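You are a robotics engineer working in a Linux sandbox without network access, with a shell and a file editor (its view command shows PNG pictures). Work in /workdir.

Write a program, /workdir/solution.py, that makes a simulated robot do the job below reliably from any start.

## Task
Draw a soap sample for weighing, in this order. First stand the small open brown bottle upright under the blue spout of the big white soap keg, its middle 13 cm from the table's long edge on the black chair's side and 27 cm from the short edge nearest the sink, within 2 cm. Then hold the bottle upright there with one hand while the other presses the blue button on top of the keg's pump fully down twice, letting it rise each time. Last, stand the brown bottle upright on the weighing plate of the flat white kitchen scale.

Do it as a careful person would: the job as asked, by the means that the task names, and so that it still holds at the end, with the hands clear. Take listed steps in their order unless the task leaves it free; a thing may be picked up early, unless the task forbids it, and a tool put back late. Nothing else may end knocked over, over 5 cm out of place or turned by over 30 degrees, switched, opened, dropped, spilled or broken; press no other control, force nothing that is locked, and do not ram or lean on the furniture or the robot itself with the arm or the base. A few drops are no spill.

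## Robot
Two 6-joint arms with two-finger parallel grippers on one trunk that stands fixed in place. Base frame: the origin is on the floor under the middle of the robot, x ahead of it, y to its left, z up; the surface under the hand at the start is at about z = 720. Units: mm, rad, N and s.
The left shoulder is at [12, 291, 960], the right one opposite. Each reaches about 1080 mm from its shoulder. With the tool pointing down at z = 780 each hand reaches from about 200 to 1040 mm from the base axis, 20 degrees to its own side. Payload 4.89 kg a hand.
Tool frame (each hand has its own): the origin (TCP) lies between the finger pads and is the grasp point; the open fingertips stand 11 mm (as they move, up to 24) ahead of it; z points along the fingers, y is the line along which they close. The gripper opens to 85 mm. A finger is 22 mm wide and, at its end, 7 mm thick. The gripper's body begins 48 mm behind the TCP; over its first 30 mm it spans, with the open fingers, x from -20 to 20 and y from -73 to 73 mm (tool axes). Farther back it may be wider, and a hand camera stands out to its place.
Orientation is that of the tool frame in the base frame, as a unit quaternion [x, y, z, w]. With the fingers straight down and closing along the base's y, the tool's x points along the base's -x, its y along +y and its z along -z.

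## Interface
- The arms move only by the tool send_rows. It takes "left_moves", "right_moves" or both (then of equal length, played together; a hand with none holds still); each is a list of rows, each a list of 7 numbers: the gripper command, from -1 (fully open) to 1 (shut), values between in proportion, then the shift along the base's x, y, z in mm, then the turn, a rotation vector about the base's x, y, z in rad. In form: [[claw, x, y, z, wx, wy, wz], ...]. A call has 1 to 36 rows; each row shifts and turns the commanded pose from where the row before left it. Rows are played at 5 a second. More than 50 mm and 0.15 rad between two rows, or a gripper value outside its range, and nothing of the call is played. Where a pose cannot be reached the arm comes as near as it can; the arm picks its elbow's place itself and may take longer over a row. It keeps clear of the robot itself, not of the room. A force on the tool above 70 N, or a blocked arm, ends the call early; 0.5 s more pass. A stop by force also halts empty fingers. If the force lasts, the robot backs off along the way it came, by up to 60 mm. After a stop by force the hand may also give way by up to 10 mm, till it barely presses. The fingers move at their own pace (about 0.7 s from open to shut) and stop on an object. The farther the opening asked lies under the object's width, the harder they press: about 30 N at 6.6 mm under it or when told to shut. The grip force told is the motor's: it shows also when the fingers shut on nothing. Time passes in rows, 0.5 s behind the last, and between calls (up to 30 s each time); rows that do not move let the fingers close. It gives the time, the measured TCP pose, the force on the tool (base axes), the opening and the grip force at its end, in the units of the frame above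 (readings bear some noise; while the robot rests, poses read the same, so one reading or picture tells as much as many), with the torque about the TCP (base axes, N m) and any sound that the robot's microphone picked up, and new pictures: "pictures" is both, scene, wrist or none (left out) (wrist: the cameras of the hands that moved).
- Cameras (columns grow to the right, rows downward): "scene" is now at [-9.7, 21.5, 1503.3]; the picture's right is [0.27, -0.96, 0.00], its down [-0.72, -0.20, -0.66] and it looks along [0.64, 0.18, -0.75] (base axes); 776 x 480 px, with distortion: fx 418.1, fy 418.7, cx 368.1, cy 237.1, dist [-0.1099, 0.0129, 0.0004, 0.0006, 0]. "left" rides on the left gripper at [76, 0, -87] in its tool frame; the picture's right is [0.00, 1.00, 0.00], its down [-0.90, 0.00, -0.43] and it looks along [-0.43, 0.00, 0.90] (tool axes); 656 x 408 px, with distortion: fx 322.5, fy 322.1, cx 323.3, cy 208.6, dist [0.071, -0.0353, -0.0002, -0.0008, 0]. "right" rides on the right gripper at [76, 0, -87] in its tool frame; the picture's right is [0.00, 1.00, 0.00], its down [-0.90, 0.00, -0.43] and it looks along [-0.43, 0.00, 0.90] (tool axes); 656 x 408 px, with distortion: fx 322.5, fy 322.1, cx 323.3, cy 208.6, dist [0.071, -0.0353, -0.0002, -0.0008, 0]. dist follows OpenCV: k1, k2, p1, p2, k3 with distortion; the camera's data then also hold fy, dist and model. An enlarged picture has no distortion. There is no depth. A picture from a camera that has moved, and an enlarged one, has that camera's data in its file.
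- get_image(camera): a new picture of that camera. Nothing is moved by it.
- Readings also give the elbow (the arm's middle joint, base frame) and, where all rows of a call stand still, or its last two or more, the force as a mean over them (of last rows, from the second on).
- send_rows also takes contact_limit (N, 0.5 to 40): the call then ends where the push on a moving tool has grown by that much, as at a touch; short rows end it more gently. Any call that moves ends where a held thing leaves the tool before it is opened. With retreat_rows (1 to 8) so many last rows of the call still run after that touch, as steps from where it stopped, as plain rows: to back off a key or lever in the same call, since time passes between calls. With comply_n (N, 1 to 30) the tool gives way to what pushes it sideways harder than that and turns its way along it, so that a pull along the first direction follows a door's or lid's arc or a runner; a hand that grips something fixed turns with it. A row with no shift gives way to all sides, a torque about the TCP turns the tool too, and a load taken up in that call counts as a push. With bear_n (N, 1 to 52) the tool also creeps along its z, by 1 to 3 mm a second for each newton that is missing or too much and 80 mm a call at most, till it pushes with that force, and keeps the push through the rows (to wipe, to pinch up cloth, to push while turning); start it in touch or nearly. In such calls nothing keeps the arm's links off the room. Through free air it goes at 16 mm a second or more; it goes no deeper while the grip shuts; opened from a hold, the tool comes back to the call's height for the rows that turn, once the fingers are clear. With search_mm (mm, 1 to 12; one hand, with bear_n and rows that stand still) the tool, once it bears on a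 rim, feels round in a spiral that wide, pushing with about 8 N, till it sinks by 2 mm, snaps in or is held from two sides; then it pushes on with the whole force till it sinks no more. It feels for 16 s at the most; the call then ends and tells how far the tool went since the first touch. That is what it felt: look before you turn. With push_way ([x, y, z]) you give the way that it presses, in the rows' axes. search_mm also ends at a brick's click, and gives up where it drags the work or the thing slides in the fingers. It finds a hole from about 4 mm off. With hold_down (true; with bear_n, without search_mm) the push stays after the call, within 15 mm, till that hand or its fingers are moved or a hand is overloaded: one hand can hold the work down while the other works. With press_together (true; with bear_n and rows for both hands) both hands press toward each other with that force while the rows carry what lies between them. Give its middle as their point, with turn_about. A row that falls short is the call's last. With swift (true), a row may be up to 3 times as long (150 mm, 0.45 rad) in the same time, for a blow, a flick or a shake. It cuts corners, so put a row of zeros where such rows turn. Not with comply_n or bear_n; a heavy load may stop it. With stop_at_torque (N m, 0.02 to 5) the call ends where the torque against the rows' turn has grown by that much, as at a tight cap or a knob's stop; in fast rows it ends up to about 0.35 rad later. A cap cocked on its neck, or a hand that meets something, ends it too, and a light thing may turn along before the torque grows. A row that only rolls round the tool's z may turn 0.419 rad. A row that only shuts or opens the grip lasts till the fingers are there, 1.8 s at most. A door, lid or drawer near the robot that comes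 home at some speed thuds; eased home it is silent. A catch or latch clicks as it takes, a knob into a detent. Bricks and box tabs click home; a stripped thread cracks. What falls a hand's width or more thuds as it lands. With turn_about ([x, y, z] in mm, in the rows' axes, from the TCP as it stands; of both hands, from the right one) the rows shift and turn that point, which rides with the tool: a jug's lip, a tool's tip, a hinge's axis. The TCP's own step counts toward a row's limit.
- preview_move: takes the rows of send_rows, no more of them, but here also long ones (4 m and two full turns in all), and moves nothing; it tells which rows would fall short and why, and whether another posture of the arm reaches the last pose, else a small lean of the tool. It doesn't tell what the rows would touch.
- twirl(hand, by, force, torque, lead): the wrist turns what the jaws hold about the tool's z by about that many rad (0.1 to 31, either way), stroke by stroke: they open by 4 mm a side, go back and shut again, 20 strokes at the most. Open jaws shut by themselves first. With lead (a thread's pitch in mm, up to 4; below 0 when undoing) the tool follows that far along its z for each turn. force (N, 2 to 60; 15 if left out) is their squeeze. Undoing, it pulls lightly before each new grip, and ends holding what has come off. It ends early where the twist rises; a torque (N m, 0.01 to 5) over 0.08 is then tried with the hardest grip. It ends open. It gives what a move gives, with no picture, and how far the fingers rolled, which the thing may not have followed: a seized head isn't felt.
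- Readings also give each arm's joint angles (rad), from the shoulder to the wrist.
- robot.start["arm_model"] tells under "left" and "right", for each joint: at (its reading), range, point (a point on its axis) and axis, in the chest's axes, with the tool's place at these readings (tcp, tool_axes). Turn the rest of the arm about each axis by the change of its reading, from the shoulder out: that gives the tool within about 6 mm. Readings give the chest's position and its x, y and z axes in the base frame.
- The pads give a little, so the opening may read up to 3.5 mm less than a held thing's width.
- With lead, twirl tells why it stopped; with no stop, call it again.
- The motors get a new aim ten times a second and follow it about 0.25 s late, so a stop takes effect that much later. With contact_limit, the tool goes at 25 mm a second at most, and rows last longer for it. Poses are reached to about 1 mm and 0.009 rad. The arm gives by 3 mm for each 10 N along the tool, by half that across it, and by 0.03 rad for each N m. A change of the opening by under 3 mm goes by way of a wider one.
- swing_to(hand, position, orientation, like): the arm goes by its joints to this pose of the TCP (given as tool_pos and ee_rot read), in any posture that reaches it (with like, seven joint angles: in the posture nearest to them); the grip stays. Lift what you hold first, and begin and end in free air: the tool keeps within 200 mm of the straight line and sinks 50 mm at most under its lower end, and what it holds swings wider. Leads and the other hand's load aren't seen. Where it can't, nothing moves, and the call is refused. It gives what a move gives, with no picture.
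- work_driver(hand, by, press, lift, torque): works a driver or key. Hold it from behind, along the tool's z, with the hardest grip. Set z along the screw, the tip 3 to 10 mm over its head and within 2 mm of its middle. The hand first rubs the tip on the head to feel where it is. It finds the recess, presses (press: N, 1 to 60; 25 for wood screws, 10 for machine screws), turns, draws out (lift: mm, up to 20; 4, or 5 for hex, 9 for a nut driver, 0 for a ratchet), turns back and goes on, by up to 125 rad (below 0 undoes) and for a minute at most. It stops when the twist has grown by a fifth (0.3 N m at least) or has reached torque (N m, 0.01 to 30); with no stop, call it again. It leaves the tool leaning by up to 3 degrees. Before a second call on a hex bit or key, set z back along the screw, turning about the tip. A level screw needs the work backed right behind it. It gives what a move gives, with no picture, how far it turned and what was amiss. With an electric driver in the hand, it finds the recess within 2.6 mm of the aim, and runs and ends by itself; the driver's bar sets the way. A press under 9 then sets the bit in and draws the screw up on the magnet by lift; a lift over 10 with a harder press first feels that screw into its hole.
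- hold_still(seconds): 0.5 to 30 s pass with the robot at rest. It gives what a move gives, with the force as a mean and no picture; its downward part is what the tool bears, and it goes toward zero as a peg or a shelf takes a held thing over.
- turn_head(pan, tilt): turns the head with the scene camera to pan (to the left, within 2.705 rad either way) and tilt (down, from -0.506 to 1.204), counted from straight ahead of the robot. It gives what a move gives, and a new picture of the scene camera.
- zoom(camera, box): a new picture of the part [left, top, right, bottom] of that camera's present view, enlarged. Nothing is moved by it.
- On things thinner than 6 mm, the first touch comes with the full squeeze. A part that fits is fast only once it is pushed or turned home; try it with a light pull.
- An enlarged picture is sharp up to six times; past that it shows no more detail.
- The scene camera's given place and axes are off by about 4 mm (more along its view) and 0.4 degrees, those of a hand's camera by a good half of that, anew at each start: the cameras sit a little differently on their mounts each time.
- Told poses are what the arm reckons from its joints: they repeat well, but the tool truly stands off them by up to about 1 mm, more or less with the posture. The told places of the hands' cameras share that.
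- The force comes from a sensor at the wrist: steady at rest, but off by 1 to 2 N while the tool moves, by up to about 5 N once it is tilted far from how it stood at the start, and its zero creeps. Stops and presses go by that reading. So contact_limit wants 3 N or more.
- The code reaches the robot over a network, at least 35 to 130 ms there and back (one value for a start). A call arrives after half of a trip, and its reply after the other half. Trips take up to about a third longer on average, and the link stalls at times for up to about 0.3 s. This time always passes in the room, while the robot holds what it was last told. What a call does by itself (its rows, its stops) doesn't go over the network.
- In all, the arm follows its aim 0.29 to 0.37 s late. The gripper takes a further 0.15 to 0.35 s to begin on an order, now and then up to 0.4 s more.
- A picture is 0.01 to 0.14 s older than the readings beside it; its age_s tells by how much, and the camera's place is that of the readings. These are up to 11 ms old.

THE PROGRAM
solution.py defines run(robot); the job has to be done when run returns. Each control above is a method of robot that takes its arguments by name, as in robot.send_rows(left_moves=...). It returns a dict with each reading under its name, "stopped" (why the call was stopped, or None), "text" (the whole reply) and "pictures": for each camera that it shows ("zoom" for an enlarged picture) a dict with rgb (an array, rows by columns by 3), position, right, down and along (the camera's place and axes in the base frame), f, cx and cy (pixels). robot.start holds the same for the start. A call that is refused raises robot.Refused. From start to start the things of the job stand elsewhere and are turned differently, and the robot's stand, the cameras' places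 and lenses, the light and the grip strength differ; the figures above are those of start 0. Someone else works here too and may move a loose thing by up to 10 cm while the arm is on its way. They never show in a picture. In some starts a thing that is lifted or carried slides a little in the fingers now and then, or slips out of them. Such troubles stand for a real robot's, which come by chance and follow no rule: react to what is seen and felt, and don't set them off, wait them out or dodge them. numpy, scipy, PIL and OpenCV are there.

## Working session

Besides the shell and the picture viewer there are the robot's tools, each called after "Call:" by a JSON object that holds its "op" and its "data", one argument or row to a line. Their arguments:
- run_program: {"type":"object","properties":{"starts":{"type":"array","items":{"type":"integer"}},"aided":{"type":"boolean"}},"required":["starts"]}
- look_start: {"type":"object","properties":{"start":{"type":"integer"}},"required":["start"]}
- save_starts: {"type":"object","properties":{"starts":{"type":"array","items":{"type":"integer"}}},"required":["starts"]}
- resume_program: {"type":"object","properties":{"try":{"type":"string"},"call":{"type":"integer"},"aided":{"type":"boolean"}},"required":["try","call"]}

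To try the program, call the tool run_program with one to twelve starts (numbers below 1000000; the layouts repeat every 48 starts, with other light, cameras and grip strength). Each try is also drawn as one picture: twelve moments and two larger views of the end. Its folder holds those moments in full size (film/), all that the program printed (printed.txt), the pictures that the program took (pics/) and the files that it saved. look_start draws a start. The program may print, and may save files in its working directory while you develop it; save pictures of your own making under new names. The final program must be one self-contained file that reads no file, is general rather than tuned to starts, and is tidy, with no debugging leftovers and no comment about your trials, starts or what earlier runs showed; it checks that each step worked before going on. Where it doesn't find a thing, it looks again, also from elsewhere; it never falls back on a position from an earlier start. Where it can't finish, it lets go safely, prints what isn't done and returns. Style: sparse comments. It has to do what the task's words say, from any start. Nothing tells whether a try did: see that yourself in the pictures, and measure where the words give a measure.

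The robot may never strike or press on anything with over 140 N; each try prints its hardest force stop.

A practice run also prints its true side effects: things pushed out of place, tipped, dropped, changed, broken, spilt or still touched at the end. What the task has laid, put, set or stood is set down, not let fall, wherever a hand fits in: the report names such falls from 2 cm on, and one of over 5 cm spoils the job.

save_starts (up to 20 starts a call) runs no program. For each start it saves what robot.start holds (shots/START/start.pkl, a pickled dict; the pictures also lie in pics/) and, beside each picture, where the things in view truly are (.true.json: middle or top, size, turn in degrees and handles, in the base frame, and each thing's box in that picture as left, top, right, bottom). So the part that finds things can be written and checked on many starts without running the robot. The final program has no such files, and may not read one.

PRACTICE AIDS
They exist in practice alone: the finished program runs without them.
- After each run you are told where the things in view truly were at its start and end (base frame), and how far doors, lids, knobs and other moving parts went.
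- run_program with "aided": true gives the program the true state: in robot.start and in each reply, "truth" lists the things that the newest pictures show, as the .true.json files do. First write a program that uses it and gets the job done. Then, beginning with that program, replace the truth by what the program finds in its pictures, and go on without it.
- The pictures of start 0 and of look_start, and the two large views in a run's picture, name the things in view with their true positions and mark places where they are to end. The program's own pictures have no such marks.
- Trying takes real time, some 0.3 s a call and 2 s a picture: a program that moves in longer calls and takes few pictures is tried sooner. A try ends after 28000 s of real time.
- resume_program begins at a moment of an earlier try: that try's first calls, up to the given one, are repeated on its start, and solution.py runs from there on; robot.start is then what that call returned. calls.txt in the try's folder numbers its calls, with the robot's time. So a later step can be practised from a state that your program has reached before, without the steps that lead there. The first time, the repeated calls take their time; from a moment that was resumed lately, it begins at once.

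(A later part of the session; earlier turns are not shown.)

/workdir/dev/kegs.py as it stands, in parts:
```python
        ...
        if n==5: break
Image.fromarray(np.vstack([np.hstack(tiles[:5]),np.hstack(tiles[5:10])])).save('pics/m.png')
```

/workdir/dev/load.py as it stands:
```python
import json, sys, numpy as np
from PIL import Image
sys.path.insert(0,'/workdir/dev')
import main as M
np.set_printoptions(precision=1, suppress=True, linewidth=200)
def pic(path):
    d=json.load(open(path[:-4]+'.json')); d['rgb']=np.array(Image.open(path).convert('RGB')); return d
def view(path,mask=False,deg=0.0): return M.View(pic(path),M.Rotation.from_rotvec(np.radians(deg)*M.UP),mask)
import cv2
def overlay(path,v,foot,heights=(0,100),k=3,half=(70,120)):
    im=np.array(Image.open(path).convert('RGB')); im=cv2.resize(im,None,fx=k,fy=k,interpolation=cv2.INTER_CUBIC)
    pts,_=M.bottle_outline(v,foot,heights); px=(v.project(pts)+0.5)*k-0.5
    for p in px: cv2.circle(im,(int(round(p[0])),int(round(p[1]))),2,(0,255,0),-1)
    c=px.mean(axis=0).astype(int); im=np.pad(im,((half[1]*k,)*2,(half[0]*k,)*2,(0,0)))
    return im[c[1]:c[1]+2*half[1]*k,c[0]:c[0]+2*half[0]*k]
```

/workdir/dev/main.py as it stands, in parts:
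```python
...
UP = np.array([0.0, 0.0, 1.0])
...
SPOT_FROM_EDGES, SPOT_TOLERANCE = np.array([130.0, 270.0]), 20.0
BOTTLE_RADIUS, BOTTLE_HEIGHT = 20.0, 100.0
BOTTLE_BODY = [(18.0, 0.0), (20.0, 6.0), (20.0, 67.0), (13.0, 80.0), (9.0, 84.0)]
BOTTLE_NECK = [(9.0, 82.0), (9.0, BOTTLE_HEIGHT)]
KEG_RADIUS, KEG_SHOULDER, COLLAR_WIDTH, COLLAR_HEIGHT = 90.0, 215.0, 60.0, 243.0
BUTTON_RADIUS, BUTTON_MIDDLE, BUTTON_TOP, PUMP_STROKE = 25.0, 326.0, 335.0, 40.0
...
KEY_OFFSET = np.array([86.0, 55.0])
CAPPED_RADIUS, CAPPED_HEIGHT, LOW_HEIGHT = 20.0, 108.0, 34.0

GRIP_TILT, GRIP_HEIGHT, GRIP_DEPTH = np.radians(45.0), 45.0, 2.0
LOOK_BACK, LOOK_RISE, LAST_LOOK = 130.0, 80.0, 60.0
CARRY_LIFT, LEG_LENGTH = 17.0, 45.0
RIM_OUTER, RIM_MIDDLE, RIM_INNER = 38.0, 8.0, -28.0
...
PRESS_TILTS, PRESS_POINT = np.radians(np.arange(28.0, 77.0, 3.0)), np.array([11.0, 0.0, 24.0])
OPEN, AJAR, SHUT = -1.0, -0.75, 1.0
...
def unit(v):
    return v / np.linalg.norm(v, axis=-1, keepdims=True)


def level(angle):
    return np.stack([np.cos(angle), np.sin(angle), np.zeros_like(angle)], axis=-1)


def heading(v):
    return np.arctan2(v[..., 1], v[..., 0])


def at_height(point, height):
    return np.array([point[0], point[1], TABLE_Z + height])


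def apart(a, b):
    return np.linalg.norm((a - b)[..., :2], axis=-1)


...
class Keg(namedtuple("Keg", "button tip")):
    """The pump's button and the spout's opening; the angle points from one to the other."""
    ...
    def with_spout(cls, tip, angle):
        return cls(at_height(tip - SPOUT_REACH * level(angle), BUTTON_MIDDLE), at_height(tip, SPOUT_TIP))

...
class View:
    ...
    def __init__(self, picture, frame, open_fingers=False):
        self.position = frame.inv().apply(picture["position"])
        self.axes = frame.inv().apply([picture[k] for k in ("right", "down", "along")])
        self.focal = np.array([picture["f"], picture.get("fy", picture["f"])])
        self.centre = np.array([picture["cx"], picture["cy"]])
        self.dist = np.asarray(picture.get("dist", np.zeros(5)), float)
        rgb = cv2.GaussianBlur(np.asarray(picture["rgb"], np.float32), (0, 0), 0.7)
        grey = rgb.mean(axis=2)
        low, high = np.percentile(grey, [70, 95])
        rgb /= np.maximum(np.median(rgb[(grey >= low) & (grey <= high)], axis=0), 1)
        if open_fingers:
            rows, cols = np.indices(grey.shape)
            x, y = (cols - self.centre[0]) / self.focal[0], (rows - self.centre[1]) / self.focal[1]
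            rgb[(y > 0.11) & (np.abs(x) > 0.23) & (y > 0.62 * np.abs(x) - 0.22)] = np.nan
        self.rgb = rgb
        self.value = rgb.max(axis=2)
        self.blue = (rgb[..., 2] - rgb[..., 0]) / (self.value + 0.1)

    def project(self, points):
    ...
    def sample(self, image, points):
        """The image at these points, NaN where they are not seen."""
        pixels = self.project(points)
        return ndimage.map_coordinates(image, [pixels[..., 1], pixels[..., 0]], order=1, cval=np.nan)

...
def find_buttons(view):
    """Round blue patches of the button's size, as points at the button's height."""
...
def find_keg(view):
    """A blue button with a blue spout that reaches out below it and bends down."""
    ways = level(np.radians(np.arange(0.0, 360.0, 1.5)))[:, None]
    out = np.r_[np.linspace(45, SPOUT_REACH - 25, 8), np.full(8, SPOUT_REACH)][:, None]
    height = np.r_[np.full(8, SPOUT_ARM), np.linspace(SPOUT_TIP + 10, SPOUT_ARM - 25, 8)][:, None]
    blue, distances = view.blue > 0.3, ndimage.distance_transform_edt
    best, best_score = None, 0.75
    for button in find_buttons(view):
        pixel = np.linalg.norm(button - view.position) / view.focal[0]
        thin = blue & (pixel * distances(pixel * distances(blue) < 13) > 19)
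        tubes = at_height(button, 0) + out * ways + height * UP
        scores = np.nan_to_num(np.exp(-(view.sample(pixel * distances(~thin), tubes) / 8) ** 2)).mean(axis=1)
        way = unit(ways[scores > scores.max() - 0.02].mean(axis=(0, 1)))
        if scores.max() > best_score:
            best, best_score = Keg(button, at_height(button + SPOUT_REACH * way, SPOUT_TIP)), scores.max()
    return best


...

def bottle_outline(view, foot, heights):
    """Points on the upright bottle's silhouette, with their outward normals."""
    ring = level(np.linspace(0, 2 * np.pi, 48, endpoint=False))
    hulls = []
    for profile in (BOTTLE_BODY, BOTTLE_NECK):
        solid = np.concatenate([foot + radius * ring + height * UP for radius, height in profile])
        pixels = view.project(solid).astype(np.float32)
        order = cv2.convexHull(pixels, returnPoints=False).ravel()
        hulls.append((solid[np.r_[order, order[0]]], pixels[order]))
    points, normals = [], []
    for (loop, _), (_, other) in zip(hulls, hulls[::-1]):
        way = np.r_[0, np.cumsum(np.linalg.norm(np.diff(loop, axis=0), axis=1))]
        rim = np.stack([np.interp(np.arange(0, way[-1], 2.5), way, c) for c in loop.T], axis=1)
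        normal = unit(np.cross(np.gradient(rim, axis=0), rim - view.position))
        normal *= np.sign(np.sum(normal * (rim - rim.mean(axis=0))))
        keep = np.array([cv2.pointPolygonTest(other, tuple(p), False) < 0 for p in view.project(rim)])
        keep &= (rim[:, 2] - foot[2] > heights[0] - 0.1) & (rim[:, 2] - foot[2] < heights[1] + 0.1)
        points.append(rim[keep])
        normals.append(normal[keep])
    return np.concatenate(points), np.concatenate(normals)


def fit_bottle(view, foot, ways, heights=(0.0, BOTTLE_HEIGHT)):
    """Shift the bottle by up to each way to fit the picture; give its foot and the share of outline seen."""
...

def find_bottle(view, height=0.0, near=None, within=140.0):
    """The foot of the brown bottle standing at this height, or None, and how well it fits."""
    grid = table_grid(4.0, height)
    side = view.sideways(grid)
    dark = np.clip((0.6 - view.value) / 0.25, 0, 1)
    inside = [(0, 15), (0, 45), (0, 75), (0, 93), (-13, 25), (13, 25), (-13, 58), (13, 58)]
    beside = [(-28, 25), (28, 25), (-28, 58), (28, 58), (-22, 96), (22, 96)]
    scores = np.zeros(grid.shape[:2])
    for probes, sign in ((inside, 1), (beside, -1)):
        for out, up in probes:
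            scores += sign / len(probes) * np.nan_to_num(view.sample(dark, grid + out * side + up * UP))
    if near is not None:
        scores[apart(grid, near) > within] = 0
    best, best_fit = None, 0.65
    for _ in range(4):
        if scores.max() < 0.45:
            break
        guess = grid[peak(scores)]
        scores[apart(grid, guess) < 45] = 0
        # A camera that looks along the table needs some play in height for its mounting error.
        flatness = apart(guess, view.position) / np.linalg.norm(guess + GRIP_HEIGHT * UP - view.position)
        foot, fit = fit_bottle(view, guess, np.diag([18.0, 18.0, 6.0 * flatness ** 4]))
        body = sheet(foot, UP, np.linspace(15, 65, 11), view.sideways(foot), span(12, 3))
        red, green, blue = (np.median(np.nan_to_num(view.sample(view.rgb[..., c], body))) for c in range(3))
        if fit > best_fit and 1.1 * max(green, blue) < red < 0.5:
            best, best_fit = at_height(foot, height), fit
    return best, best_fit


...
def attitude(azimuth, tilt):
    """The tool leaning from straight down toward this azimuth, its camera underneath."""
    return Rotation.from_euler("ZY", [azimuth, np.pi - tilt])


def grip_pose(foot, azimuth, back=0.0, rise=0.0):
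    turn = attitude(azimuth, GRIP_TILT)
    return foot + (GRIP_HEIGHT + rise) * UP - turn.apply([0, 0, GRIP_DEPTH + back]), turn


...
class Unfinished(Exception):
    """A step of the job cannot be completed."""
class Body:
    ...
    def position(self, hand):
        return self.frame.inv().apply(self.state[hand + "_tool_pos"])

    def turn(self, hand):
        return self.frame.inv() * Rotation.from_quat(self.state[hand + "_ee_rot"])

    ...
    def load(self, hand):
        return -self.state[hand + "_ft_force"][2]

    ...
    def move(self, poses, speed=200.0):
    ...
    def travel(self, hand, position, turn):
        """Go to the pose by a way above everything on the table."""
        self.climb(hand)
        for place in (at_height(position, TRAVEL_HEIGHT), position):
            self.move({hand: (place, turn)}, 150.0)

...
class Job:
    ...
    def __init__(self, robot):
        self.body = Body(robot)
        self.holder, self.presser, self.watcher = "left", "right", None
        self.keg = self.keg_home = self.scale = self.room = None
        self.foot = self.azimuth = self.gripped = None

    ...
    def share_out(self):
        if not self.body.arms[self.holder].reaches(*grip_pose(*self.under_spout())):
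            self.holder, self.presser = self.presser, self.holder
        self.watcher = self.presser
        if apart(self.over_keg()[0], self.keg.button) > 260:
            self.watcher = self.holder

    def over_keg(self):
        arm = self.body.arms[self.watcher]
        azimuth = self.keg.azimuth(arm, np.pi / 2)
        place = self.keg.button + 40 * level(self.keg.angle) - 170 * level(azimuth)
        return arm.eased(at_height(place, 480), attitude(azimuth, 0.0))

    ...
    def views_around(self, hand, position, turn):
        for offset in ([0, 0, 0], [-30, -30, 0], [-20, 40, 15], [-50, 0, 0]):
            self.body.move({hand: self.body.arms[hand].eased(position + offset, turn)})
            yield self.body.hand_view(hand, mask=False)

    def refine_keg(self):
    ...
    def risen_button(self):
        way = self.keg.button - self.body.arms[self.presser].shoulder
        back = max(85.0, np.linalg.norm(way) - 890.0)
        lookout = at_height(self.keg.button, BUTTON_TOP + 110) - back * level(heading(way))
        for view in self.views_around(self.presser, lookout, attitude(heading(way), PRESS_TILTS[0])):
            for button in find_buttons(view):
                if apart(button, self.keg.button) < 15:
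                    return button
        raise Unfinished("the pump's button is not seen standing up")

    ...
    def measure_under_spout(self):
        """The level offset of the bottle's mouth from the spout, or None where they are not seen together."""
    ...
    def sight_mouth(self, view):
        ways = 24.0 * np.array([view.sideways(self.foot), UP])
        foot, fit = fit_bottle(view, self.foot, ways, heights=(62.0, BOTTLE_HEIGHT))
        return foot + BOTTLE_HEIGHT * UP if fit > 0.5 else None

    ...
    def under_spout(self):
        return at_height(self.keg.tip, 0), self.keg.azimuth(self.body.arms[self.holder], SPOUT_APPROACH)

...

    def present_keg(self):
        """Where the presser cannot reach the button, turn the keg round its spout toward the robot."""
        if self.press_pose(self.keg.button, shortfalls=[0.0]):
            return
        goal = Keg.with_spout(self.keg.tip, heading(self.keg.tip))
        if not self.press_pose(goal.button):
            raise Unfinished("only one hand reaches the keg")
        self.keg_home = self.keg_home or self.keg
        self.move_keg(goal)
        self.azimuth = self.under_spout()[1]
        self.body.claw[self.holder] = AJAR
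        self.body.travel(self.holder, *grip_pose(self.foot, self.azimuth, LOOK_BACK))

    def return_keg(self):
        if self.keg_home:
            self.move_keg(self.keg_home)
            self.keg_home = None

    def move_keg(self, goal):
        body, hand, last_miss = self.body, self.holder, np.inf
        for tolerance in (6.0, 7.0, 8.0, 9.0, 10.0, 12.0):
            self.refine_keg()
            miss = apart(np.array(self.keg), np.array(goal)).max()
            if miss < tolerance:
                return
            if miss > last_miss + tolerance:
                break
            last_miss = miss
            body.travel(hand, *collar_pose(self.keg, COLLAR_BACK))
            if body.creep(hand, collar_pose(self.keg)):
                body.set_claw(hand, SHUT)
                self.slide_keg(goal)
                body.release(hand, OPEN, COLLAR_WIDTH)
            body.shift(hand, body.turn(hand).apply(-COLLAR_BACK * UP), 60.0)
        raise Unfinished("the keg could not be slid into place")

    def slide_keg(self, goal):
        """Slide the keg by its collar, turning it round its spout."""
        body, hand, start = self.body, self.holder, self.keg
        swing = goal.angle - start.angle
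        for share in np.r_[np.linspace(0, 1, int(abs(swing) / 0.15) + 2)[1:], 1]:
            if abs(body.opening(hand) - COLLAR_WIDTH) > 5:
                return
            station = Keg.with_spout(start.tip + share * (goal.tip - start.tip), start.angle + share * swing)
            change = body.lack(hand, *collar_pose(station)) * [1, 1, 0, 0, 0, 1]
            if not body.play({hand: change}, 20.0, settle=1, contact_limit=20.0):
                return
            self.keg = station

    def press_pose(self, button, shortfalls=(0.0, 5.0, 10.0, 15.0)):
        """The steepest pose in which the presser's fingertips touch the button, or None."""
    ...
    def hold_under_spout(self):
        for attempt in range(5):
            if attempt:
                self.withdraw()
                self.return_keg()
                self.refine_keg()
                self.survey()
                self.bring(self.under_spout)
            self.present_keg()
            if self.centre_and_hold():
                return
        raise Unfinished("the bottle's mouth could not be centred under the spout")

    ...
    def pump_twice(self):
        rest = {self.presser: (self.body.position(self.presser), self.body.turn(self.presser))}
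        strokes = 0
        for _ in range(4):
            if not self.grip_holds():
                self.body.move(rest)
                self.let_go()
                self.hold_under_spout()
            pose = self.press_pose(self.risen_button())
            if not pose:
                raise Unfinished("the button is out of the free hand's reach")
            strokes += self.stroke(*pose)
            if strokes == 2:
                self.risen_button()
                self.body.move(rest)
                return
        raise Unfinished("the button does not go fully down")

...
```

```bash
cd /workdir && for s in 22 29; do grep look_around runs/026_start$s/trace.txt | sed 's/.*frame/frame/'; awk '/press_pose/{f=1} f' runs/026_start$s/trace.txt | grep -v -E "play -> True|refine_keg" | sed -E 's/ +/ /g; s/scale\(.*//' | cut -c1-170; done; tail -22 runs/026_start22/trace.txt | sed -E 's/ +/ /g' | cut -c1-120
```

```text
frame -43.86
65.7 press_pose -> None
65.7 press_pose -> ([ 709.6 -23.1 1079. ],R-21/49)
70.9 find_keg -> ([ 867.7 -182.3 1046. ],[869.7 -32.3 855. ])
107.6 slide_keg -> None
119.1 find_keg -> ([ 725.8 -28.6 1046. ],[875.2 -42.4 855. ])
136.3 slide_keg -> None
147.6 find_keg -> ([ 725.7 -26.8 1046. ],[875.4 -36.6 855. ])
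147.6 move_keg -> None
153.6 present_keg -> None
159.1 spout_views -> (V[ 820 -234 927],V[ 998 -195 868])
159.1 sight_mouth -> [878.5 -34.1 818.5]
159.1 find_tip -> [876.6 -36.9 855.8]
159.1 sight_mouth -> [874. -28.5 819.5]
159.1 find_tip -> [876.4 -35.8 856.8]
159.1 measure_under_spout -> [ 1.5 1.6 -0. ]
159.1 sight_mouth -> None
163.3 find_bottle -> ([877.6 -33.5 720. ],0.96)
163.3 spot_bottle -> [877.6 -33.5 720. ]
163.3 close_in -> [877.6 -33.5 720. ]
169.7 grip -> True
170.9 label_shift -> (0.00,0.92)
170.9 grip_holds -> True
170.9 carry_leg -> True
172.2 label_shift -> (0.00,0.91)
172.2 grip_holds -> True
172.2 carry_leg -> True
172.2 carry -> True
174.1 play -> False R[870.3 -34.1 766.1] w38.7 g21.1 F[-0.6, 0.7, 0.8] stopped in row 6 (right hand): the force on the tool changed by as much as was asked; the 
174.1 set_down -> None keg([ 725.7 -26.8 1046. ],[876.8 -36.6 856.3]) 
178.1 let_go -> None
183.7 spout_views -> (V[ 820 -235 927],V[ 998 -196 867])
183.7 sight_mouth -> [877.4 -35. 818. ]
183.7 find_tip -> [876.6 -36.6 855.6]
183.7 sight_mouth -> [872.7 -30.4 819.5]
183.7 find_tip -> [876.9 -36.6 856.9]
183.7 measure_under_spout -> [ 0.3 -0.1 -0. ]
183.7 sight_mouth -> None
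187.9 find_bottle -> ([876.5 -35.2 720. ],0.96)
187.9 spot_bottle -> [876.5 -35.2 720. ]
187.9 close_in -> [876.5 -35.2 720. ]
194.2 grip -> True
194.2 sight_mouth -> None
194.2 centre_and_hold -> True
194.2 hold_under_spout -> None
194.2 stand_under_spout -> None
194.2 label_shift -> (0.00,0.99)
194.2 grip_holds -> True
202.5 risen_button -> [ 711.8 -21.7 1046. ]
202.5 press_pose -> ([ 702.9 -18.2 1079.6],R-21/46)
217.7 stroke -> True
217.7 label_shift -> (0.00,0.96)
217.7 grip_holds -> True
225.3 play -> False R[869.9 -34.9 765.8] w38.5 g21.5 F[-1.0, 0.1, 0.3] stopped in row 3 (right hand): the force on the tool changed by as much as was asked; the 
225.3 set_down -> None keg([ 725.7 -26.8 1046. ],[876.7 -36.7 856.3]) 
229.3 let_go -> None
239.0 find_keg -> ([ 725.7 -26.8 1046. ],[875.4 -36.6 855. ])
frame 45.00
53.8 press_pose -> None
53.8 press_pose -> ([ 754.6 -15.3 1075.4],R18/64)
59.1 find_keg -> ([ 922.8 -162.3 1046. ],[920.8 -12.3 855. ])
72.8 play -> False L[ 909.3 -163. 962.5] w59.6 g41.4 F[-3.0, -7.3, 2.8] stopped in row 5 (left hand): the force on the tool changed by as much as was asked; the c
72.8 slide_keg -> None
82.6 find_keg -> ([ 913. -164.6 1046. ],[930.7 -15.6 855. ])
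96.0 play -> False L[ 907.4 -164.4 963.3] w59.2 g41.3 F[-4.7, -5.7, 1.9] stopped in row 4 (left hand): the force on the tool changed by as much as was asked; the c
96.0 slide_keg -> None
105.6 find_keg -> ([ 909.2 -167.2 1046. ],[940.3 -20.5 855. ])
119.4 play -> False L[ 898.8 -165.8 963.2] w59.2 g41.9 F[-3.9, -6.8, 2.2] stopped in row 5 (left hand): the force on the tool changed by as much as was asked; the c
119.4 slide_keg -> None
129.4 find_keg -> ([ 900.7 -168.6 1046. ],[947. -25.9 855. ])
143.6 play -> False L[ 889.7 -166.5 963.4] w59.6 g41.4 F[-3.7, -6.6, 2.9] stopped in row 5 (left hand): the force on the tool changed by as much as was asked; the c
143.6 slide_keg -> None
153.2 find_keg -> ([ 892.4 -169.6 1046. ],[953.4 -32.5 855. ])
185.8 slide_keg -> None
194.8 find_keg -> ([ 770. -12.4 1046. ],[919.5 -24.2 855. ])
209.1 slide_keg -> None
221.7 find_keg -> ([ 767.4 -14.7 1046. ],[917.3 -20.6 855. ])
258.2 slide_keg -> None
267.9 find_keg -> ([ 925.7 -166.2 1046. ],[935.5 -16.6 855. ])
282.2 slide_keg -> None
290.9 find_keg -> ([ 926.1 -164.2 1046. ],[928.1 -14.2 855. ])
290.9 move_keg -> None
290.9 return_keg -> None
290.9 give_up -> None
217.7 play -> True L[ 702.4 -18.1 1099. ] w0.0 g17.8 F[-0.1, 0.9, -3.5] 
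217.7 stroke -> True
217.7 label_shift -> (0.00,0.96)
217.7 grip_holds -> True
219.5 play -> True L[ 580. 28.4 1165.1] w85.1 g0.1 F[0.5, -0.3, -2.7] 
221.0 play -> True L[ 551. -2.2 1165.4] w85.1 g0.0 F[-0.1, 0.0, -2.2] 
222.4 play -> True L[ 560.9 68.7 1179.6] w85.1 g0.1 F[0.0, 0.5, -2.4] 
223.9 play -> True L[ 530.2 29.2 1165.5] w85.1 g0.2 F[0.3, 0.2, -2.3] 
225.3 play -> False R[869.9 -34.9 765.8] w38.5 g21.5 F[-1.0, 0.1, 0.3] stopped in row 3 (right hand): the force on the t
225.3 set_down -> None keg([ 725.7 -26.8 1046. ],[876.7 -36.7 856.3]) scale([660. 222.5 738. ],-0.02) foot[869. -33.8 72
227.0 play -> True R[869.9 -34.9 765.8] w74.4 g0.1 F[-1.1, -0.1, -0.7] 
229.3 play -> True R[ 927. -107.4 858.1] w74.4 g0.0 F[0.0, 1.4, -0.7] 
229.3 let_go -> None
230.2 play -> True R[ 928.2 -108.6 860. ] w74.4 g0.1 F[-0.6, 0.2, 0.5] 
234.3 play -> True R[ 928.4 -108.9 1129.9] w74.4 g0.1 F[-0.2, 0.7, -0.4] 
235.2 play -> True L[ 530.4 29.4 1165.4] w85.1 g0.1 F[0.0, 0.5, -2.4] 
236.1 play -> True L[ 530.4 29.2 1165.4] w84.7 g0.0 F[0.2, 0.4, -2.3] 
239.0 play -> True R[ 754. -199.6 1200.4] w85.1 g0.1 F[0.6, 0.3, -0.1] 
239.0 find_keg -> ([ 725.7 -26.8 1046. ],[875.4 -36.6 855. ])
239.0 refine_keg -> None keg([ 725.7 -26.8 1046. ],[875.4 -36.6 855. ]) scale([660. 222.5 738. ],-0.02) foot[869. -33.8 
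242.9 play -> True R[ 710.4 -56.7 1156.6] w85.1 g0.1 F[-0.5, -0.6, 0.2] 
244.8 play -> True R[ 710.4 -56.9 1156.6] w85.1 g0.1 F[0.5, -0.9, 0.8] 
```

View /workdir/runs/026_start22/film.png

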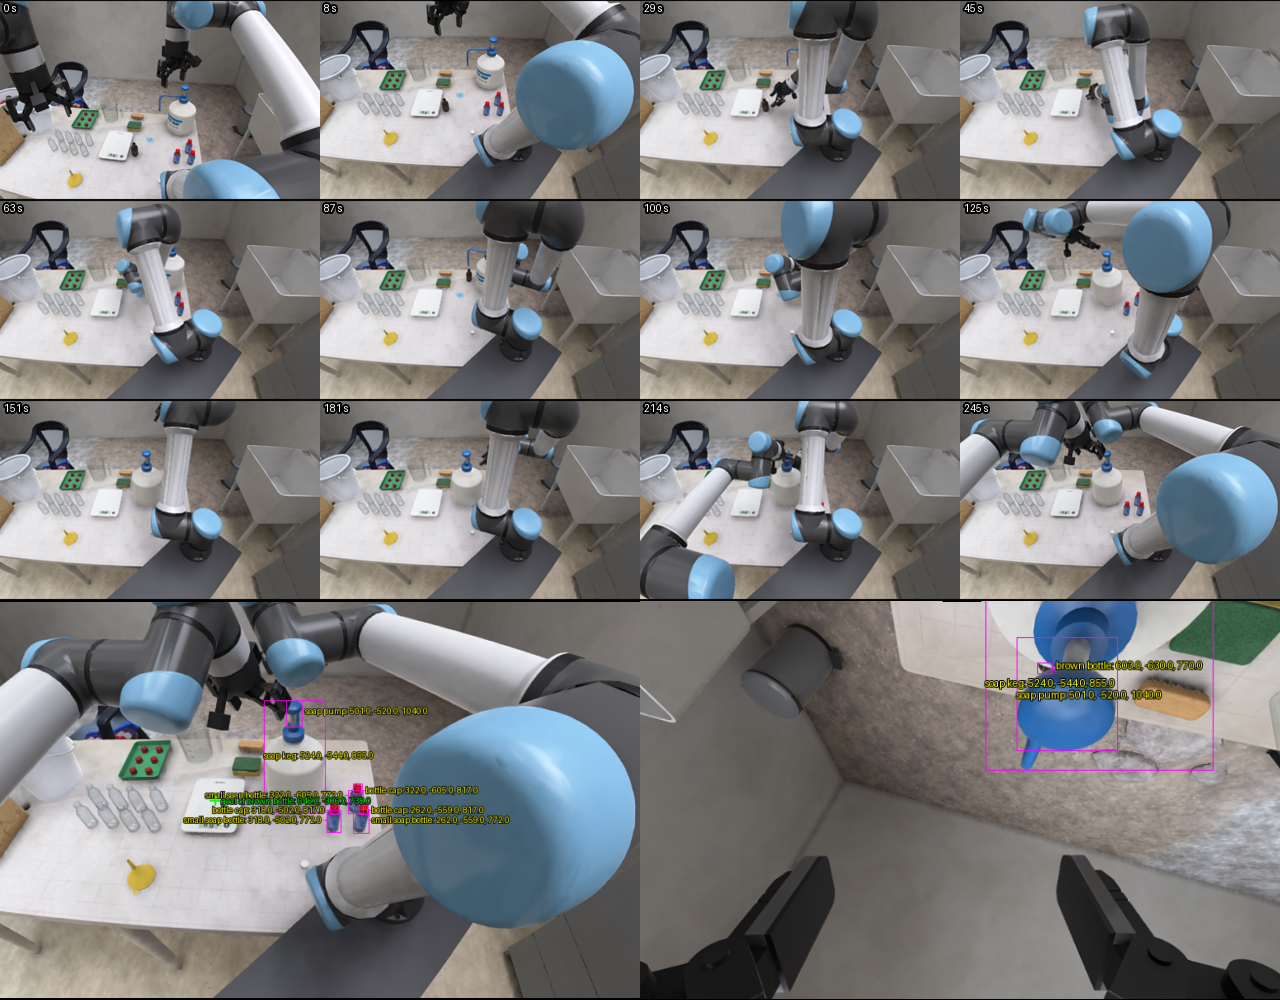

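```bash
cd /workdir && ls runs | tail -3 && awk '/press_pose/{f=1} f' runs/026_start29/trace.txt | grep -E "w59" | sed -E 's/ +/ /g' | cut -c1-100 | head -24; grep -m1 "play -> False L\[ *909" runs/026_start29/trace.txt | cut -c1-60; cat > dev/buttons.py <<'EOF'
import sys,glob; sys.path.insert(0,'/workdir/dev')
from load import *
run,deg,hand=sys.argv[1],float(sys.argv[2]),sys.argv[3]
tiles=[]
for f in sorted(glob.glob(f'runs/{run}/pics/*{hand}.png')):
    p=json.load(open(f[:-4]+'.json'))
    if '/000_' in f or not 1190<p['position'][2]<1260: continue
    v=view(f,False,deg); print(f,v.position,M.find_buttons(v))
    im=np.array(Image.open(f).convert('RGB')); m=np.repeat(((v.blue>0.3)*255).astype(np.uint8)[...,None],3,2)
    tiles.append(np.vstack([im[:300,200:450],m[:300,200:450]]))
Image.fromarray(np.hstack(tiles[:5])).save('pics/m.png')
EOF
python3 dev/buttons.py 026_start22 -43.86 left
```

```text
025_start22
026_start22
026_start29
71.1 play -> True L[ 920.6 -161. 962.9] w59.6 g41.5 F[-7.9, -1.9, 5.5] 
72.8 play -> False L[ 909.3 -163. 962.5] w59.6 g41.4 F[-3.0, -7.3, 2.8] stopped in row 5 (left hand)
94.6 play -> True L[ 913.5 -163.6 963.3] w59.2 g42.1 F[2.4, -4.5, 6.4] 
96.0 play -> False L[ 907.4 -164.4 963.3] w59.2 g41.3 F[-4.7, -5.7, 1.9] stopped in row 4 (left hand
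117.8 play -> True L[ 908.3 -165.7 963.1] w59.2 g41.6 F[-1.1, -3.9, 5.5] 
119.4 play -> False L[ 898.8 -165.8 963.2] w59.2 g41.9 F[-3.9, -6.8, 2.2] stopped in row 5 (left han
142.0 play -> True L[ 899.7 -167.2 963.3] w59.6 g41.4 F[-5.1, 1.3, 5.2] 
143.6 play -> False L[ 889.7 -166.5 963.4] w59.6 g41.4 F[-3.7, -6.6, 2.9] stopped in row 5 (left han
165.6 play -> True L[ 890.4 -167.6 963.1] w59.2 g41.8 F[-0.4, -2.6, 2.3] 
167.7 play -> True L[ 871.9 -160.4 963.1] w59.2 g41.6 F[13.6, -2.8, 1.4] 
170.2 play -> True L[ 846.7 -141.7 963. ] w59.2 g41.1 F[15.4, -3.1, 1.2] 
172.6 play -> True L[ 828. -124.2 962.9] w59.2 g40.8 F[14.5, -4.8, 0.6] 
174.9 play -> True L[ 810.1 -102.3 963.1] w59.2 g41.4 F[13.2, -6.9, 1.0] 
177.3 play -> True L[795.7 -81.5 963.1] w59.2 g40.7 F[13.1, -7.9, 0.4] 
179.7 play -> True L[783.7 -58.6 962.9] w59.2 g40.7 F[11.8, -8.0, 0.4] 
182.0 play -> True L[775.8 -33.7 963.1] w59.2 g40.9 F[9.0, -8.4, 0.0] 
184.6 play -> True L[770.5 -9.2 963.1] w59.2 g41.1 F[3.7, -9.2, 0.4] 
185.8 play -> True L[771. -8.6 963.2] w59.2 g41.2 F[0.3, -1.9, -0.2] 
206.8 play -> True L[771. -10.5 964.6] w59.6 g41.7 F[-0.8, 5.9, -0.2] 
207.9 play -> True L[769.5 -11.5 964.6] w59.2 g41.4 F[-2.0, 3.2, 3.4] 
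209.1 play -> True L[769.5 -11.5 964.5] w59.2 g41.6 F[0.2, -2.2, 3.6] 
233.6 play -> True L[768.6 -12.1 964.6] w59.6 g41.5 F[-5.1, 6.7, 3.3] 
235.8 play -> True L[766.9 -35.4 964.7] w59.2 g41.2 F[-9.5, 3.9, 5.2] 
237.9 play -> True L[770.7 -56.6 964.7] w59.2 g41.2 F[-13.2, 2.3, 5.0] 
72.8      play -> False L[ 909.3 -163.   962.5] w59.6 g41.4 
runs/026_start22/pics/141_left.png [ 479.9   64.8 1205.4] []
runs/026_start22/pics/143_left.png [ 451.    37.6 1205.5] []
runs/026_start22/pics/146_left.png [ 461.   107.7 1221. ] [array([ 634.1,   16.7, 1046. ])]
runs/026_start22/pics/156_left.png [ 479.8   66.1 1205.1] []
runs/026_start22/pics/158_left.png [ 451.4   35.6 1206.5] []
runs/026_start22/pics/160_left.png [ 460.8  106.8 1220.6] [array([ 633.7,   16.7, 1046. ])]
runs/026_start22/pics/162_left.png [ 430.9   68.3 1206.7] []
```

View /workdir/pics/m.png

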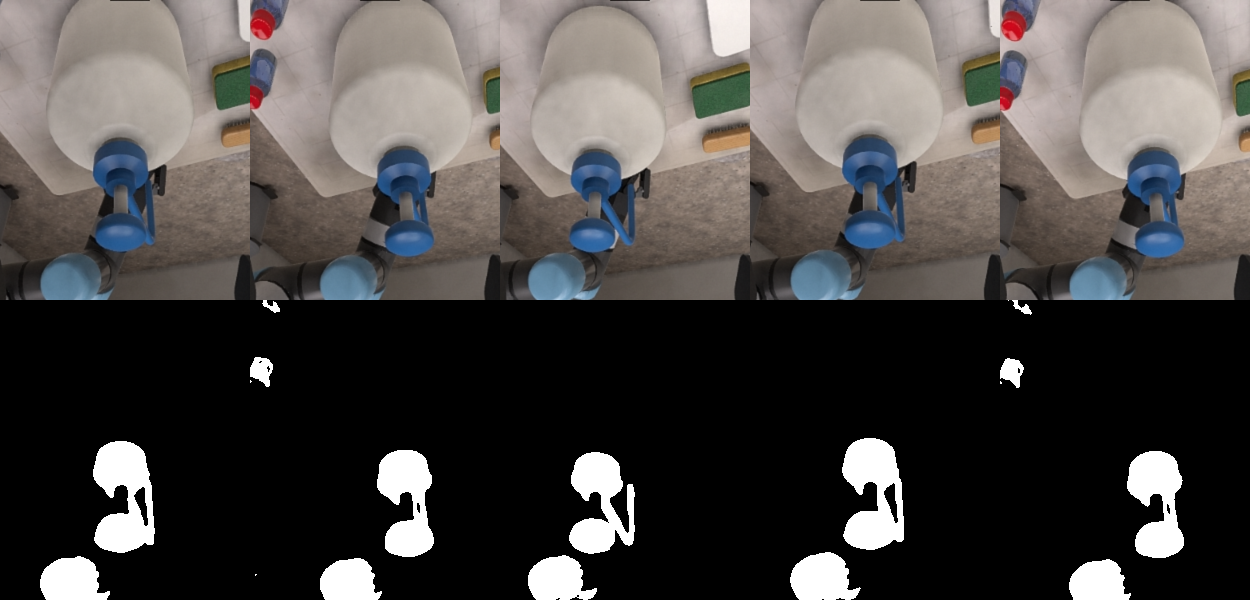

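```bash
cd /workdir && python3 - <<'EOF'
s=open('dev/main.py').read()
def rep(a,b,n=1):
    global s
    assert s.count(a)==n,(a,s.count(a))
    s=s.replace(a,b)
rep('''BOTTLE_BODY = [(18.0, 0.0), (20.0, 6.0), (20.0, 67.0), (13.0, 80.0), (9.0, 84.0)]
BOTTLE_NECK = [(9.0, 82.0), (9.0, BOTTLE_HEIGHT)]
''','')
rep('''CAPPED_RADIUS, CAPPED_HEIGHT, LOW_HEIGHT = 20.0, 108.0, 34.0
''','''CAPPED_RADIUS, CAPPED_HEIGHT, LOW_HEIGHT = 20.0, 108.0, 34.0
# Round shapes as convex parts, each a list of (radius, height).
BOTTLE_SHAPE = [[(18, 0), (20, 6), (20, 67), (13, 80), (9, 84)], [(9, 82), (9, BOTTLE_HEIGHT)]]
BUTTON_SHAPE = [[(20, 317), (24, 322), (24, 330), (17, 336), (4, 338)]]
''')
i,j=s.index('def bottle_outline('),s.index('def find_bottle(')
s=s[:i]+'''def outline(view, shape, foot, lowest):
    """Points on an upright shape's silhouette from this height up, with their outward normals."""
    ring = level(np.linspace(0, 2 * np.pi, 48, endpoint=False))
    hulls = []
    for profile in shape:
        solid = np.concatenate([foot + radius * ring + height * UP for radius, height in profile])
        pixels = view.project(solid).astype(np.float32)
        order = cv2.convexHull(pixels, returnPoints=False).ravel()
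        hulls.append((solid[np.r_[order, order[0]]], pixels[order]))
    points, normals = [], []
    for loop, own in hulls:
        way = np.r_[0, np.cumsum(np.linalg.norm(np.diff(loop, axis=0), axis=1))]
        rim = np.stack([np.interp(np.arange(0, way[-1], 2.5), way, c) for c in loop.T], axis=1)
        normal = unit(np.cross(np.gradient(rim, axis=0), rim - view.position))
        normal *= np.sign(np.sum(normal * (rim - rim.mean(axis=0))))
        keep = rim[:, 2] - foot[2] > lowest - 0.1
        for _, other in hulls:
            if other is not own:
                keep &= [cv2.pointPolygonTest(other, tuple(p), False) < 0 for p in view.project(rim)]
        points.append(rim[keep])
        normals.append(normal[keep])
    return np.concatenate(points), np.concatenate(normals)


def fit_shape(view, image, shape, foot, ways, lowest=0.0):
    """Shift a shape that is dark in the image by up to each way; give its foot and the share of outline seen."""
    pixel = np.linalg.norm(foot + shape[0][0][1] * UP - view.position) / view.focal[0]
    for half, count, gap in ((1.0, 13, 3.0), (0.25, 9, 1.5), (0.08, 9, 0.7), (0.02, 5, 0.7)):
        points, normals = outline(view, shape, foot, lowest)
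        shifts = np.array(list(product(np.linspace(-half, half, count), repeat=len(ways)))) @ ways
        edge, offset = shifts[:, None] + points, max(gap, pixel) * normals
        inner, outer = (np.minimum(view.sample(image, edge + s * offset), 0.8) for s in (-1, 1))
        foot = foot + shifts[np.argmax(np.nansum(outer - inner, axis=1))]
    points, normals = outline(view, shape, foot, lowest)
    inner, outer = (view.sample(image, points + s * max(2.0, 1.5 * pixel) * normals) for s in (-1, 1))
    return foot, np.mean((inner < 0.5) & (outer > 1.3 * inner + 0.03))


'''+s[j:]
rep('fit_bottle(view, guess, np.diag','fit_shape(view, view.value, BOTTLE_SHAPE, guess, np.diag')
rep('fit_bottle(view, self.foot, ways, heights=(62.0, BOTTLE_HEIGHT))','fit_shape(view, view.value, BOTTLE_SHAPE, self.foot, ways, lowest=62.0)')
rep('''            for button in find_buttons(view):
                if apart(button, self.keg.button) < 15:
                    return button
''','''            button, fit = fit_shape(view, 0.8 - view.blue, BUTTON_SHAPE, at_height(self.keg.button, 0), 24 * np.eye(2, 3))
            if fit > 0.5 and apart(button, self.keg.button) < 18:
                return button
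''')
rep('''        self.keg = self.keg_home = self.scale = self.room = None
''','''        self.keg = self.keg_home = self.scale = self.room = self.stand_by = None
''')
rep('''        self.watcher = self.presser
        if apart(self.over_keg()[0], self.keg.button) > 260:
            self.watcher = self.holder
''','''        self.watcher = self.presser
        self.stand_by = {self.presser: self.over_keg()}
        if apart(self.over_keg()[0], self.keg.button) > 260:
            self.watcher = self.holder
            self.stand_by = {self.presser: (self.body.position(self.presser), self.body.turn(self.presser))}
''')
rep('''        rest = {self.presser: (self.body.position(self.presser), self.body.turn(self.presser))}
''','')
rep('self.body.move(rest)','self.body.move(self.stand_by)',2)
i,j=s.index('    def present_keg('),s.index('            last_miss = miss')
s=s[:i]+'''    def present_keg(self):
        """Where the presser cannot reach the button, turn the keg round its spout toward the robot."""
        if self.press_pose(self.keg.button, shortfalls=[0.0]):
            return
        aim, angle = self.keg.tip, heading(self.keg.tip)
        if not self.press_pose(Keg.with_spout(aim, angle).button):
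            raise Unfinished("only one hand reaches the keg")
        self.keg_home = self.keg
        # The standing bottle marks the spot that the spout has to stay over.
        before = self.measure_under_spout()
        for tolerance in (8.0, 5.0, 5.0):
            self.move_keg(Keg.with_spout(aim, angle), tolerance)
            aim, self.azimuth = self.under_spout()
            self.body.claw[self.holder] = AJAR
            self.body.travel(self.holder, *grip_pose(self.foot, self.azimuth, LOOK_BACK))
            after = self.measure_under_spout()
            if before is None or after is None or not 0.5 < apart(after, before) / SPOT_TOLERANCE < 1.1:
                return
            aim = aim + after - before
        raise Unfinished("the spout could not be kept over the asked spot")

    def return_keg(self):
        if self.keg_home:
            self.body.move(self.stand_by)
            self.move_keg(self.keg_home, 12.0)
            self.keg_home = None

    def move_keg(self, goal, tolerance):
        body, hand, last_miss = self.body, self.holder, np.inf
        for attempt in range(7):
            self.refine_keg()
            miss = apart(np.array(self.keg), np.array(goal)).max()
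            if miss < tolerance + max(attempt - 1, 0):
                return
            if miss > last_miss + 8:
                break
'''+s[j:]
rep('''            self.present_keg()
''','''            if not self.keg_home:
                self.present_keg()
''')
rep('contact_limit=20.0','contact_limit=35.0')
open('dev/main.py','w').write(s)
l=open('dev/load.py').read().replace("M.bottle_outline(v,foot,heights)","M.outline(v,M.BOTTLE_SHAPE,foot,heights[0])")
open('dev/load.py','w').write(l)
EOF
awk 'length>120' dev/main.py
cat > dev/test_button.py <<'EOF'
import sys,glob,re; sys.path.insert(0,'/workdir/dev')
from load import *
from multiprocessing import Pool
Fs={0:(820,-60),1:(870,-10),2:(920,-10),3:(820,-10),4:(870,-60),5:(870,-10),6:(870,-60),7:(920,-10),8:(820,40),9:(920,-60),10:(820,40),11:(820,40),12:(820,-10),13:(870,-10),14:(870,-10),15:(920,40),16:(870,-10),17:(870,-10),18:(870,40),19:(920,-10)}
def one(f):
    st=int(re.search(r'start(\d+)',f).group(1))%48
    p=json.load(open(f[:-4]+'.json'))
    if '/000_' in f or not 1190<p['position'][2]<1230: return None
    if st==22: K=np.array([722.,-13.4,720])
    elif st in Fs: K=np.array([Fs[st][0],Fs[st][1]-150,720.])
    else: return None
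    v=view(f,False,-45 if st==22 else 0)
    b,fit=M.fit_shape(v,0.8-v.blue,M.BUTTON_SHAPE,K+[5,-4,0],24*np.eye(2,3))
    return f,(b-K)[:2],fit
fs=sorted(glob.glob('runs/009_*/pics/*right.png')+glob.glob('runs/01[0-2]_*/pics/*right.png')+glob.glob('runs/026_start22/pics/*left.png'))
r=[x for x in Pool(8).map(one,fs) if x]
a=[x for x in r if '026' not in x[0]]
print(len(a),'max err',max(np.linalg.norm(x[1]) for x in a),'mean',np.mean([x[1] for x in a],axis=0),'min fit',min(x[2] for x in a))
for x in r:
    if '026' in x[0]: print(x)
EOF
python3 dev/test_button.py
```

```text
            button, fit = fit_shape(view, 0.8 - view.blue, BUTTON_SHAPE, at_height(self.keg.button, 0), 24 * np.eye(2, 3))
75 max err 7.30484770546243 mean [ 0.9 -0.1] min fit 1.0
('runs/026_start22/pics/141_left.png', array([-6.3, -0.5]), np.float64(0.7638888888888888))
('runs/026_start22/pics/143_left.png', array([-8.7,  0.2]), np.float64(0.9154929577464789))
('runs/026_start22/pics/146_left.png', array([-6. ,  0.5]), np.float64(0.9154929577464789))
('runs/026_start22/pics/156_left.png', array([-6.5, -0.5]), np.float64(0.7777777777777778))
('runs/026_start22/pics/158_left.png', array([-8.7, -0. ]), np.float64(0.9154929577464789))
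('runs/026_start22/pics/160_left.png', array([-6.8,  1. ]), np.float64(0.9014084507042254))
('runs/026_start22/pics/162_left.png', array([-8. ,  0.2]), np.float64(0.8309859154929577))
```

```bash
cd /workdir && python3 - <<'EOF'
s=open('dev/main.py').read()
a='''            button, fit = fit_shape(view, 0.8 - view.blue, BUTTON_SHAPE, at_height(self.keg.button, 0), 24 * np.eye(2, 3))
            if fit > 0.5 and apart(button, self.keg.button) < 18:
                return button
'''
b='''            seen, fit = fit_shape(view, 0.8 - view.blue, BUTTON_SHAPE, known, 24 * np.eye(2, 3))
            if fit > 0.5 and apart(seen, known) < 18:
                return (seen + known) / 2
'''
assert a in s
s=s.replace(a,b)
a='''        way = self.keg.button - self.body.arms[self.presser].shoulder
        back = max(85.0, np.linalg.norm(way) - 890.0)
        lookout = at_height(self.keg.button, BUTTON_TOP + 110) - back * level(heading(way))
        for view in self.views_around(self.presser, lookout, attitude(heading(way), PRESS_TILTS[0])):
'''
b='''        known = at_height(self.keg.button, 0)
        azimuth = heading(known - self.body.arms[self.presser].shoulder)
        lookout = at_height(known, BUTTON_TOP + 110) - 85 * level(azimuth)
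        for view in self.views_around(self.presser, lookout, attitude(azimuth, PRESS_TILTS[0])):
'''
assert a in s
s=s.replace(a,b)
open('dev/main.py','w').write(s)
EOF
awk 'length>120' dev/main.py; python3 -c "import ast;ast.parse(open('/workdir/dev/main.py').read())" && cat dev/main.py dev/trace.py > solution.py
```

```text
(no output)
```

Call:
{"op": "run_program", "data": {
  "starts": [22,29]
}}

```text
start 22: the program ran to its end; ended at 427 s after 227 calls; force stops 0; side effects: none; picture: runs/027_start22/film.png
truly, at the start (base frame, mm): brown bottle middle [508.0, -346.0, 770.0], turned -29.0 degrees; filling spot top [608.0, -622.0, 720.0], turned 135.0 degrees; soap pump middle [502.0, -728.0, 1040.0], slid to -0.0 (shut 0.0, open 40.0); kitchen scale pan top [646.0, -306.0, 738.0], turned -135.0 degrees; bottle cap middle [318.0, -502.0, 817.0], turned 135.0 degrees
truly, at the end (base frame, mm): brown bottle middle [604.0, -627.0, 770.0], turned -169.0 degrees; filling spot top [608.0, -622.0, 720.0], turned 135.0 degrees; soap pump middle [501.0, -735.0, 1040.0], slid to -0.0 (shut 0.0, open 40.0); kitchen scale pan top [646.0, -306.0, 738.0], turned -135.0 degrees; soap keg middle [528.0, -714.0, 855.0], turned 127.0 degrees; bottle cap middle [322.0, -605.0, 817.0], turned 135.0 degrees; small soap bottle middle [322.0, -605.0, 772.0], turned 135.0 degrees; bottle cap middle [262.0, -559.0, 817.0], turned 135.0 degrees; small soap bottle middle [262.0, -559.0, 772.0], turned 135.0 degrees
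truly, parts that move: soap pump slides from 0 (shut) to 40 (open) mm: -0 at the start, -0 to -0 on the way, -0 at the end; kitchen scale tare button slides from 0 (shut) to 2 (open) mm: -0 at the start, -0 to -0 on the way, -0 at the end
Not done: press the pump twice; stand the bottle on the scale (a pose is out of reach).
Not done either: clearing up (the keg could not be slid into place).

start 29: the program ran to its end; ended at 922 s after 482 calls; force stops 0; side effects: none; picture: runs/027_start29/film.png
truly, at the start (base frame, mm): brown bottle middle [502.0, 450.0, 770.0], turned -14.0 degrees; filling spot top [657.0, 644.0, 720.0], turned -135.0 degrees; soap pump middle [764.0, 538.0, 1040.0], slid to -0.0 (shut 0.0, open 40.0); kitchen scale pan top [341.0, 681.0, 738.0], turned -45.0 degrees
truly, at the end (base frame, mm): brown bottle middle [697.0, 660.0, 770.0], turned 40.0 degrees; filling spot top [657.0, 644.0, 720.0], turned -135.0 degrees; soap pump middle [780.0, 540.0, 1040.0], slid to -0.0 (shut 0.0, open 40.0); soap keg middle [760.0, 567.0, 855.0], turned -143.0 degrees; bottle cap middle [640.0, 357.0, 817.0], turned -135.0 degrees; bottle cap middle [537.0, 354.0, 817.0], turned -135.0 degrees
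truly, parts that move: soap pump slides from 0 (shut) to 40 (open) mm: -0 at the start, -0 to -0 on the way, -0 at the end; kitchen scale tare button slides from 0 (shut) to 2 (open) mm: -0 at the start, -0 to -0 on the way, -0 at the end
Not done: stand the bottle under the spout; press the pump twice; stand the bottle on the scale (only one hand reaches the keg).
```

```bash
cd /workdir && cp dev/main_v3.py solution.py; for s in 22 29; do echo == $s; grep -E "find_keg|measure_under|present_keg|return_keg|risen|stroke|centre_and|close_in -> None|(find_tip|grip) -> (None|False)" runs/027_start$s/trace.txt | sed -E 's/ +/ /g; s/scale\(.*//; s/ 1046\. \]/]/; s/ 855\. \]/]/' | cut -c1-100 | head -46; done; awk '/stand_under_spout/{f=1} f' runs/027_start22/trace.txt | head -8 | sed -E 's/ +/ /g' | cut -c1-120
```

```text
== 22
4.7 find_keg -> None
6.4 find_keg -> ([ 869.3 -243.1],[879.2 -93.4])
7.7 find_keg -> ([ 881.9 -184.9],[881.9 -34.9])
10.9 find_keg -> ([ 867.5 -182.3],[869.5 -32.3])
72.8 measure_under_spout -> [ 2. -6.8 -0. ]
78.2 find_keg -> ([ 868.1 -182.5],[870.1 -32.5])
125.9 find_keg -> ([ 725.5 -29.5],[874.9 -43.2])
154.6 find_keg -> ([ 723.9 -26.],[873.6 -35.8])
166.1 measure_under_spout -> [ 1.8 0.6 -0. ]
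166.1 present_keg -> None
171.8 measure_under_spout -> [ 1.8 0.8 -0. ]
196.0 measure_under_spout -> [-0.7 0.3 -0. ]
206.6 centre_and_hold -> True
212.0 risen_button -> [718.9 -26. 720. ]
235.2 find_keg -> ([ 724. -26.2],[873.7 -36.])
283.5 find_keg -> ([ 856.7 -199.5],[917.7 -62.4])
309.9 find_keg -> ([ 865.1 -190.2],[903.9 -45.4])
334.8 find_keg -> ([ 867.9 -190.4],[901.1 -44.1])
359.8 find_keg -> ([ 869.7 -188.3],[897.1 -40.8])
385.4 find_keg -> ([ 871. -188.3],[894.5 -40.2])
408.5 find_keg -> ([ 871.3 -186.6],[892.8 -38.2])
== 29
4.8 find_keg -> ([ 771.5 537.3],[665.4 643.4])
6.6 find_keg -> ([ 925.8 -163.8],[937.5 -14.2])
9.7 find_keg -> ([ 922.8 -162.4],[920.9 -12.4])
59.8 measure_under_spout -> [ 2.1 -3.1 -0. ]
65.2 find_keg -> ([ 922.8 -162.3],[920.8 -12.3])
112.0 find_keg -> ([ 771.5 -14.4],[921. -26.2])
135.5 find_keg -> ([ 768.5 -13.],[918.4 -18.9])
147.1 find_tip -> None
147.1 measure_under_spout -> None
147.1 present_keg -> None
152.9 find_tip -> None
152.9 measure_under_spout -> None
152.9 centre_and_hold -> False
160.7 find_keg -> ([ 768.4 -12.9],[918.3 -18.8])
207.1 find_keg -> ([ 926.4 -164.9],[936.2 -15.2])
231.1 find_keg -> ([ 925.1 -164.9],[930.9 -15.])
231.1 return_keg -> None
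232.3 find_keg -> ([ 925.2 -164.9],[931.1 -15.])
270.5 measure_under_spout -> [ 4.1 -3.8 -0. ]
275.9 find_keg -> ([ 925.3 -164.7],[929.2 -14.7])
323.1 find_keg -> ([ 780.5 -16.],[930.1 -27.8])
346.8 find_keg -> ([ 778.4 -15.8],[928.2 -23.6])
371.2 find_keg -> ([ 776.8 -16.],[926.6 -23.9])
382.8 find_tip -> None
382.8 measure_under_spout -> None
382.8 present_keg -> None
388.6 find_tip -> None
388.6 measure_under_spout -> None
388.6 centre_and_hold -> False
396.3 find_keg -> ([ 777. -16.2],[926.8 -24.])
443.0 find_keg -> ([ 926.7 -169.1],[944.3 -20.1])
466.5 find_keg -> ([ 929. -167.8],[940.8 -18.3])
466.5 return_keg -> None
467.8 find_keg -> ([ 929.2 -167.6],[941. -18. 855.])
505.6 measure_under_spout -> [ 2.7 -0.9 -0. ]
511.1 find_keg -> ([ 929. -167.5],[942.7 -18.1])
556.2 find_keg -> ([ 789.5 -16.8],[939.1 -28.5])
578.9 find_keg -> ([ 787.5 -19.4],[937.5 -23.3])
590.6 find_tip -> None
590.6 measure_under_spout -> None
590.6 present_keg -> None
596.3 find_tip -> None
596.3 measure_under_spout -> None
596.3 centre_and_hold -> False
604.1 find_keg -> ([ 787.8 -19.4],[937.7 -23.4])
650.0 find_keg -> ([ 931.2 -170.7],[954.7 -22.6])
206.6 stand_under_spout -> None
206.6 label_shift -> (0.00,0.99)
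206.6 grip_holds -> True
212.0 play -> True L[ 610.3 19.9 1164.4] w85.1 g0.0 F[0.1, 0.5, -1.9] 
212.0 risen_button -> [718.9 -26. 720. ]
212.0 press_pose -> ([ 708.8 -22.1 1079. ],R-21/49)
213.6 play -> True L[ 610.3 20.9 1165.1] w0.0 g18.5 F[0.4, 0.4, -2.6] 
215.5 play -> True L[ 610.3 20.7 1165.1] w0.0 g17.9 F[0.2, 0.4, -2.5] 
```

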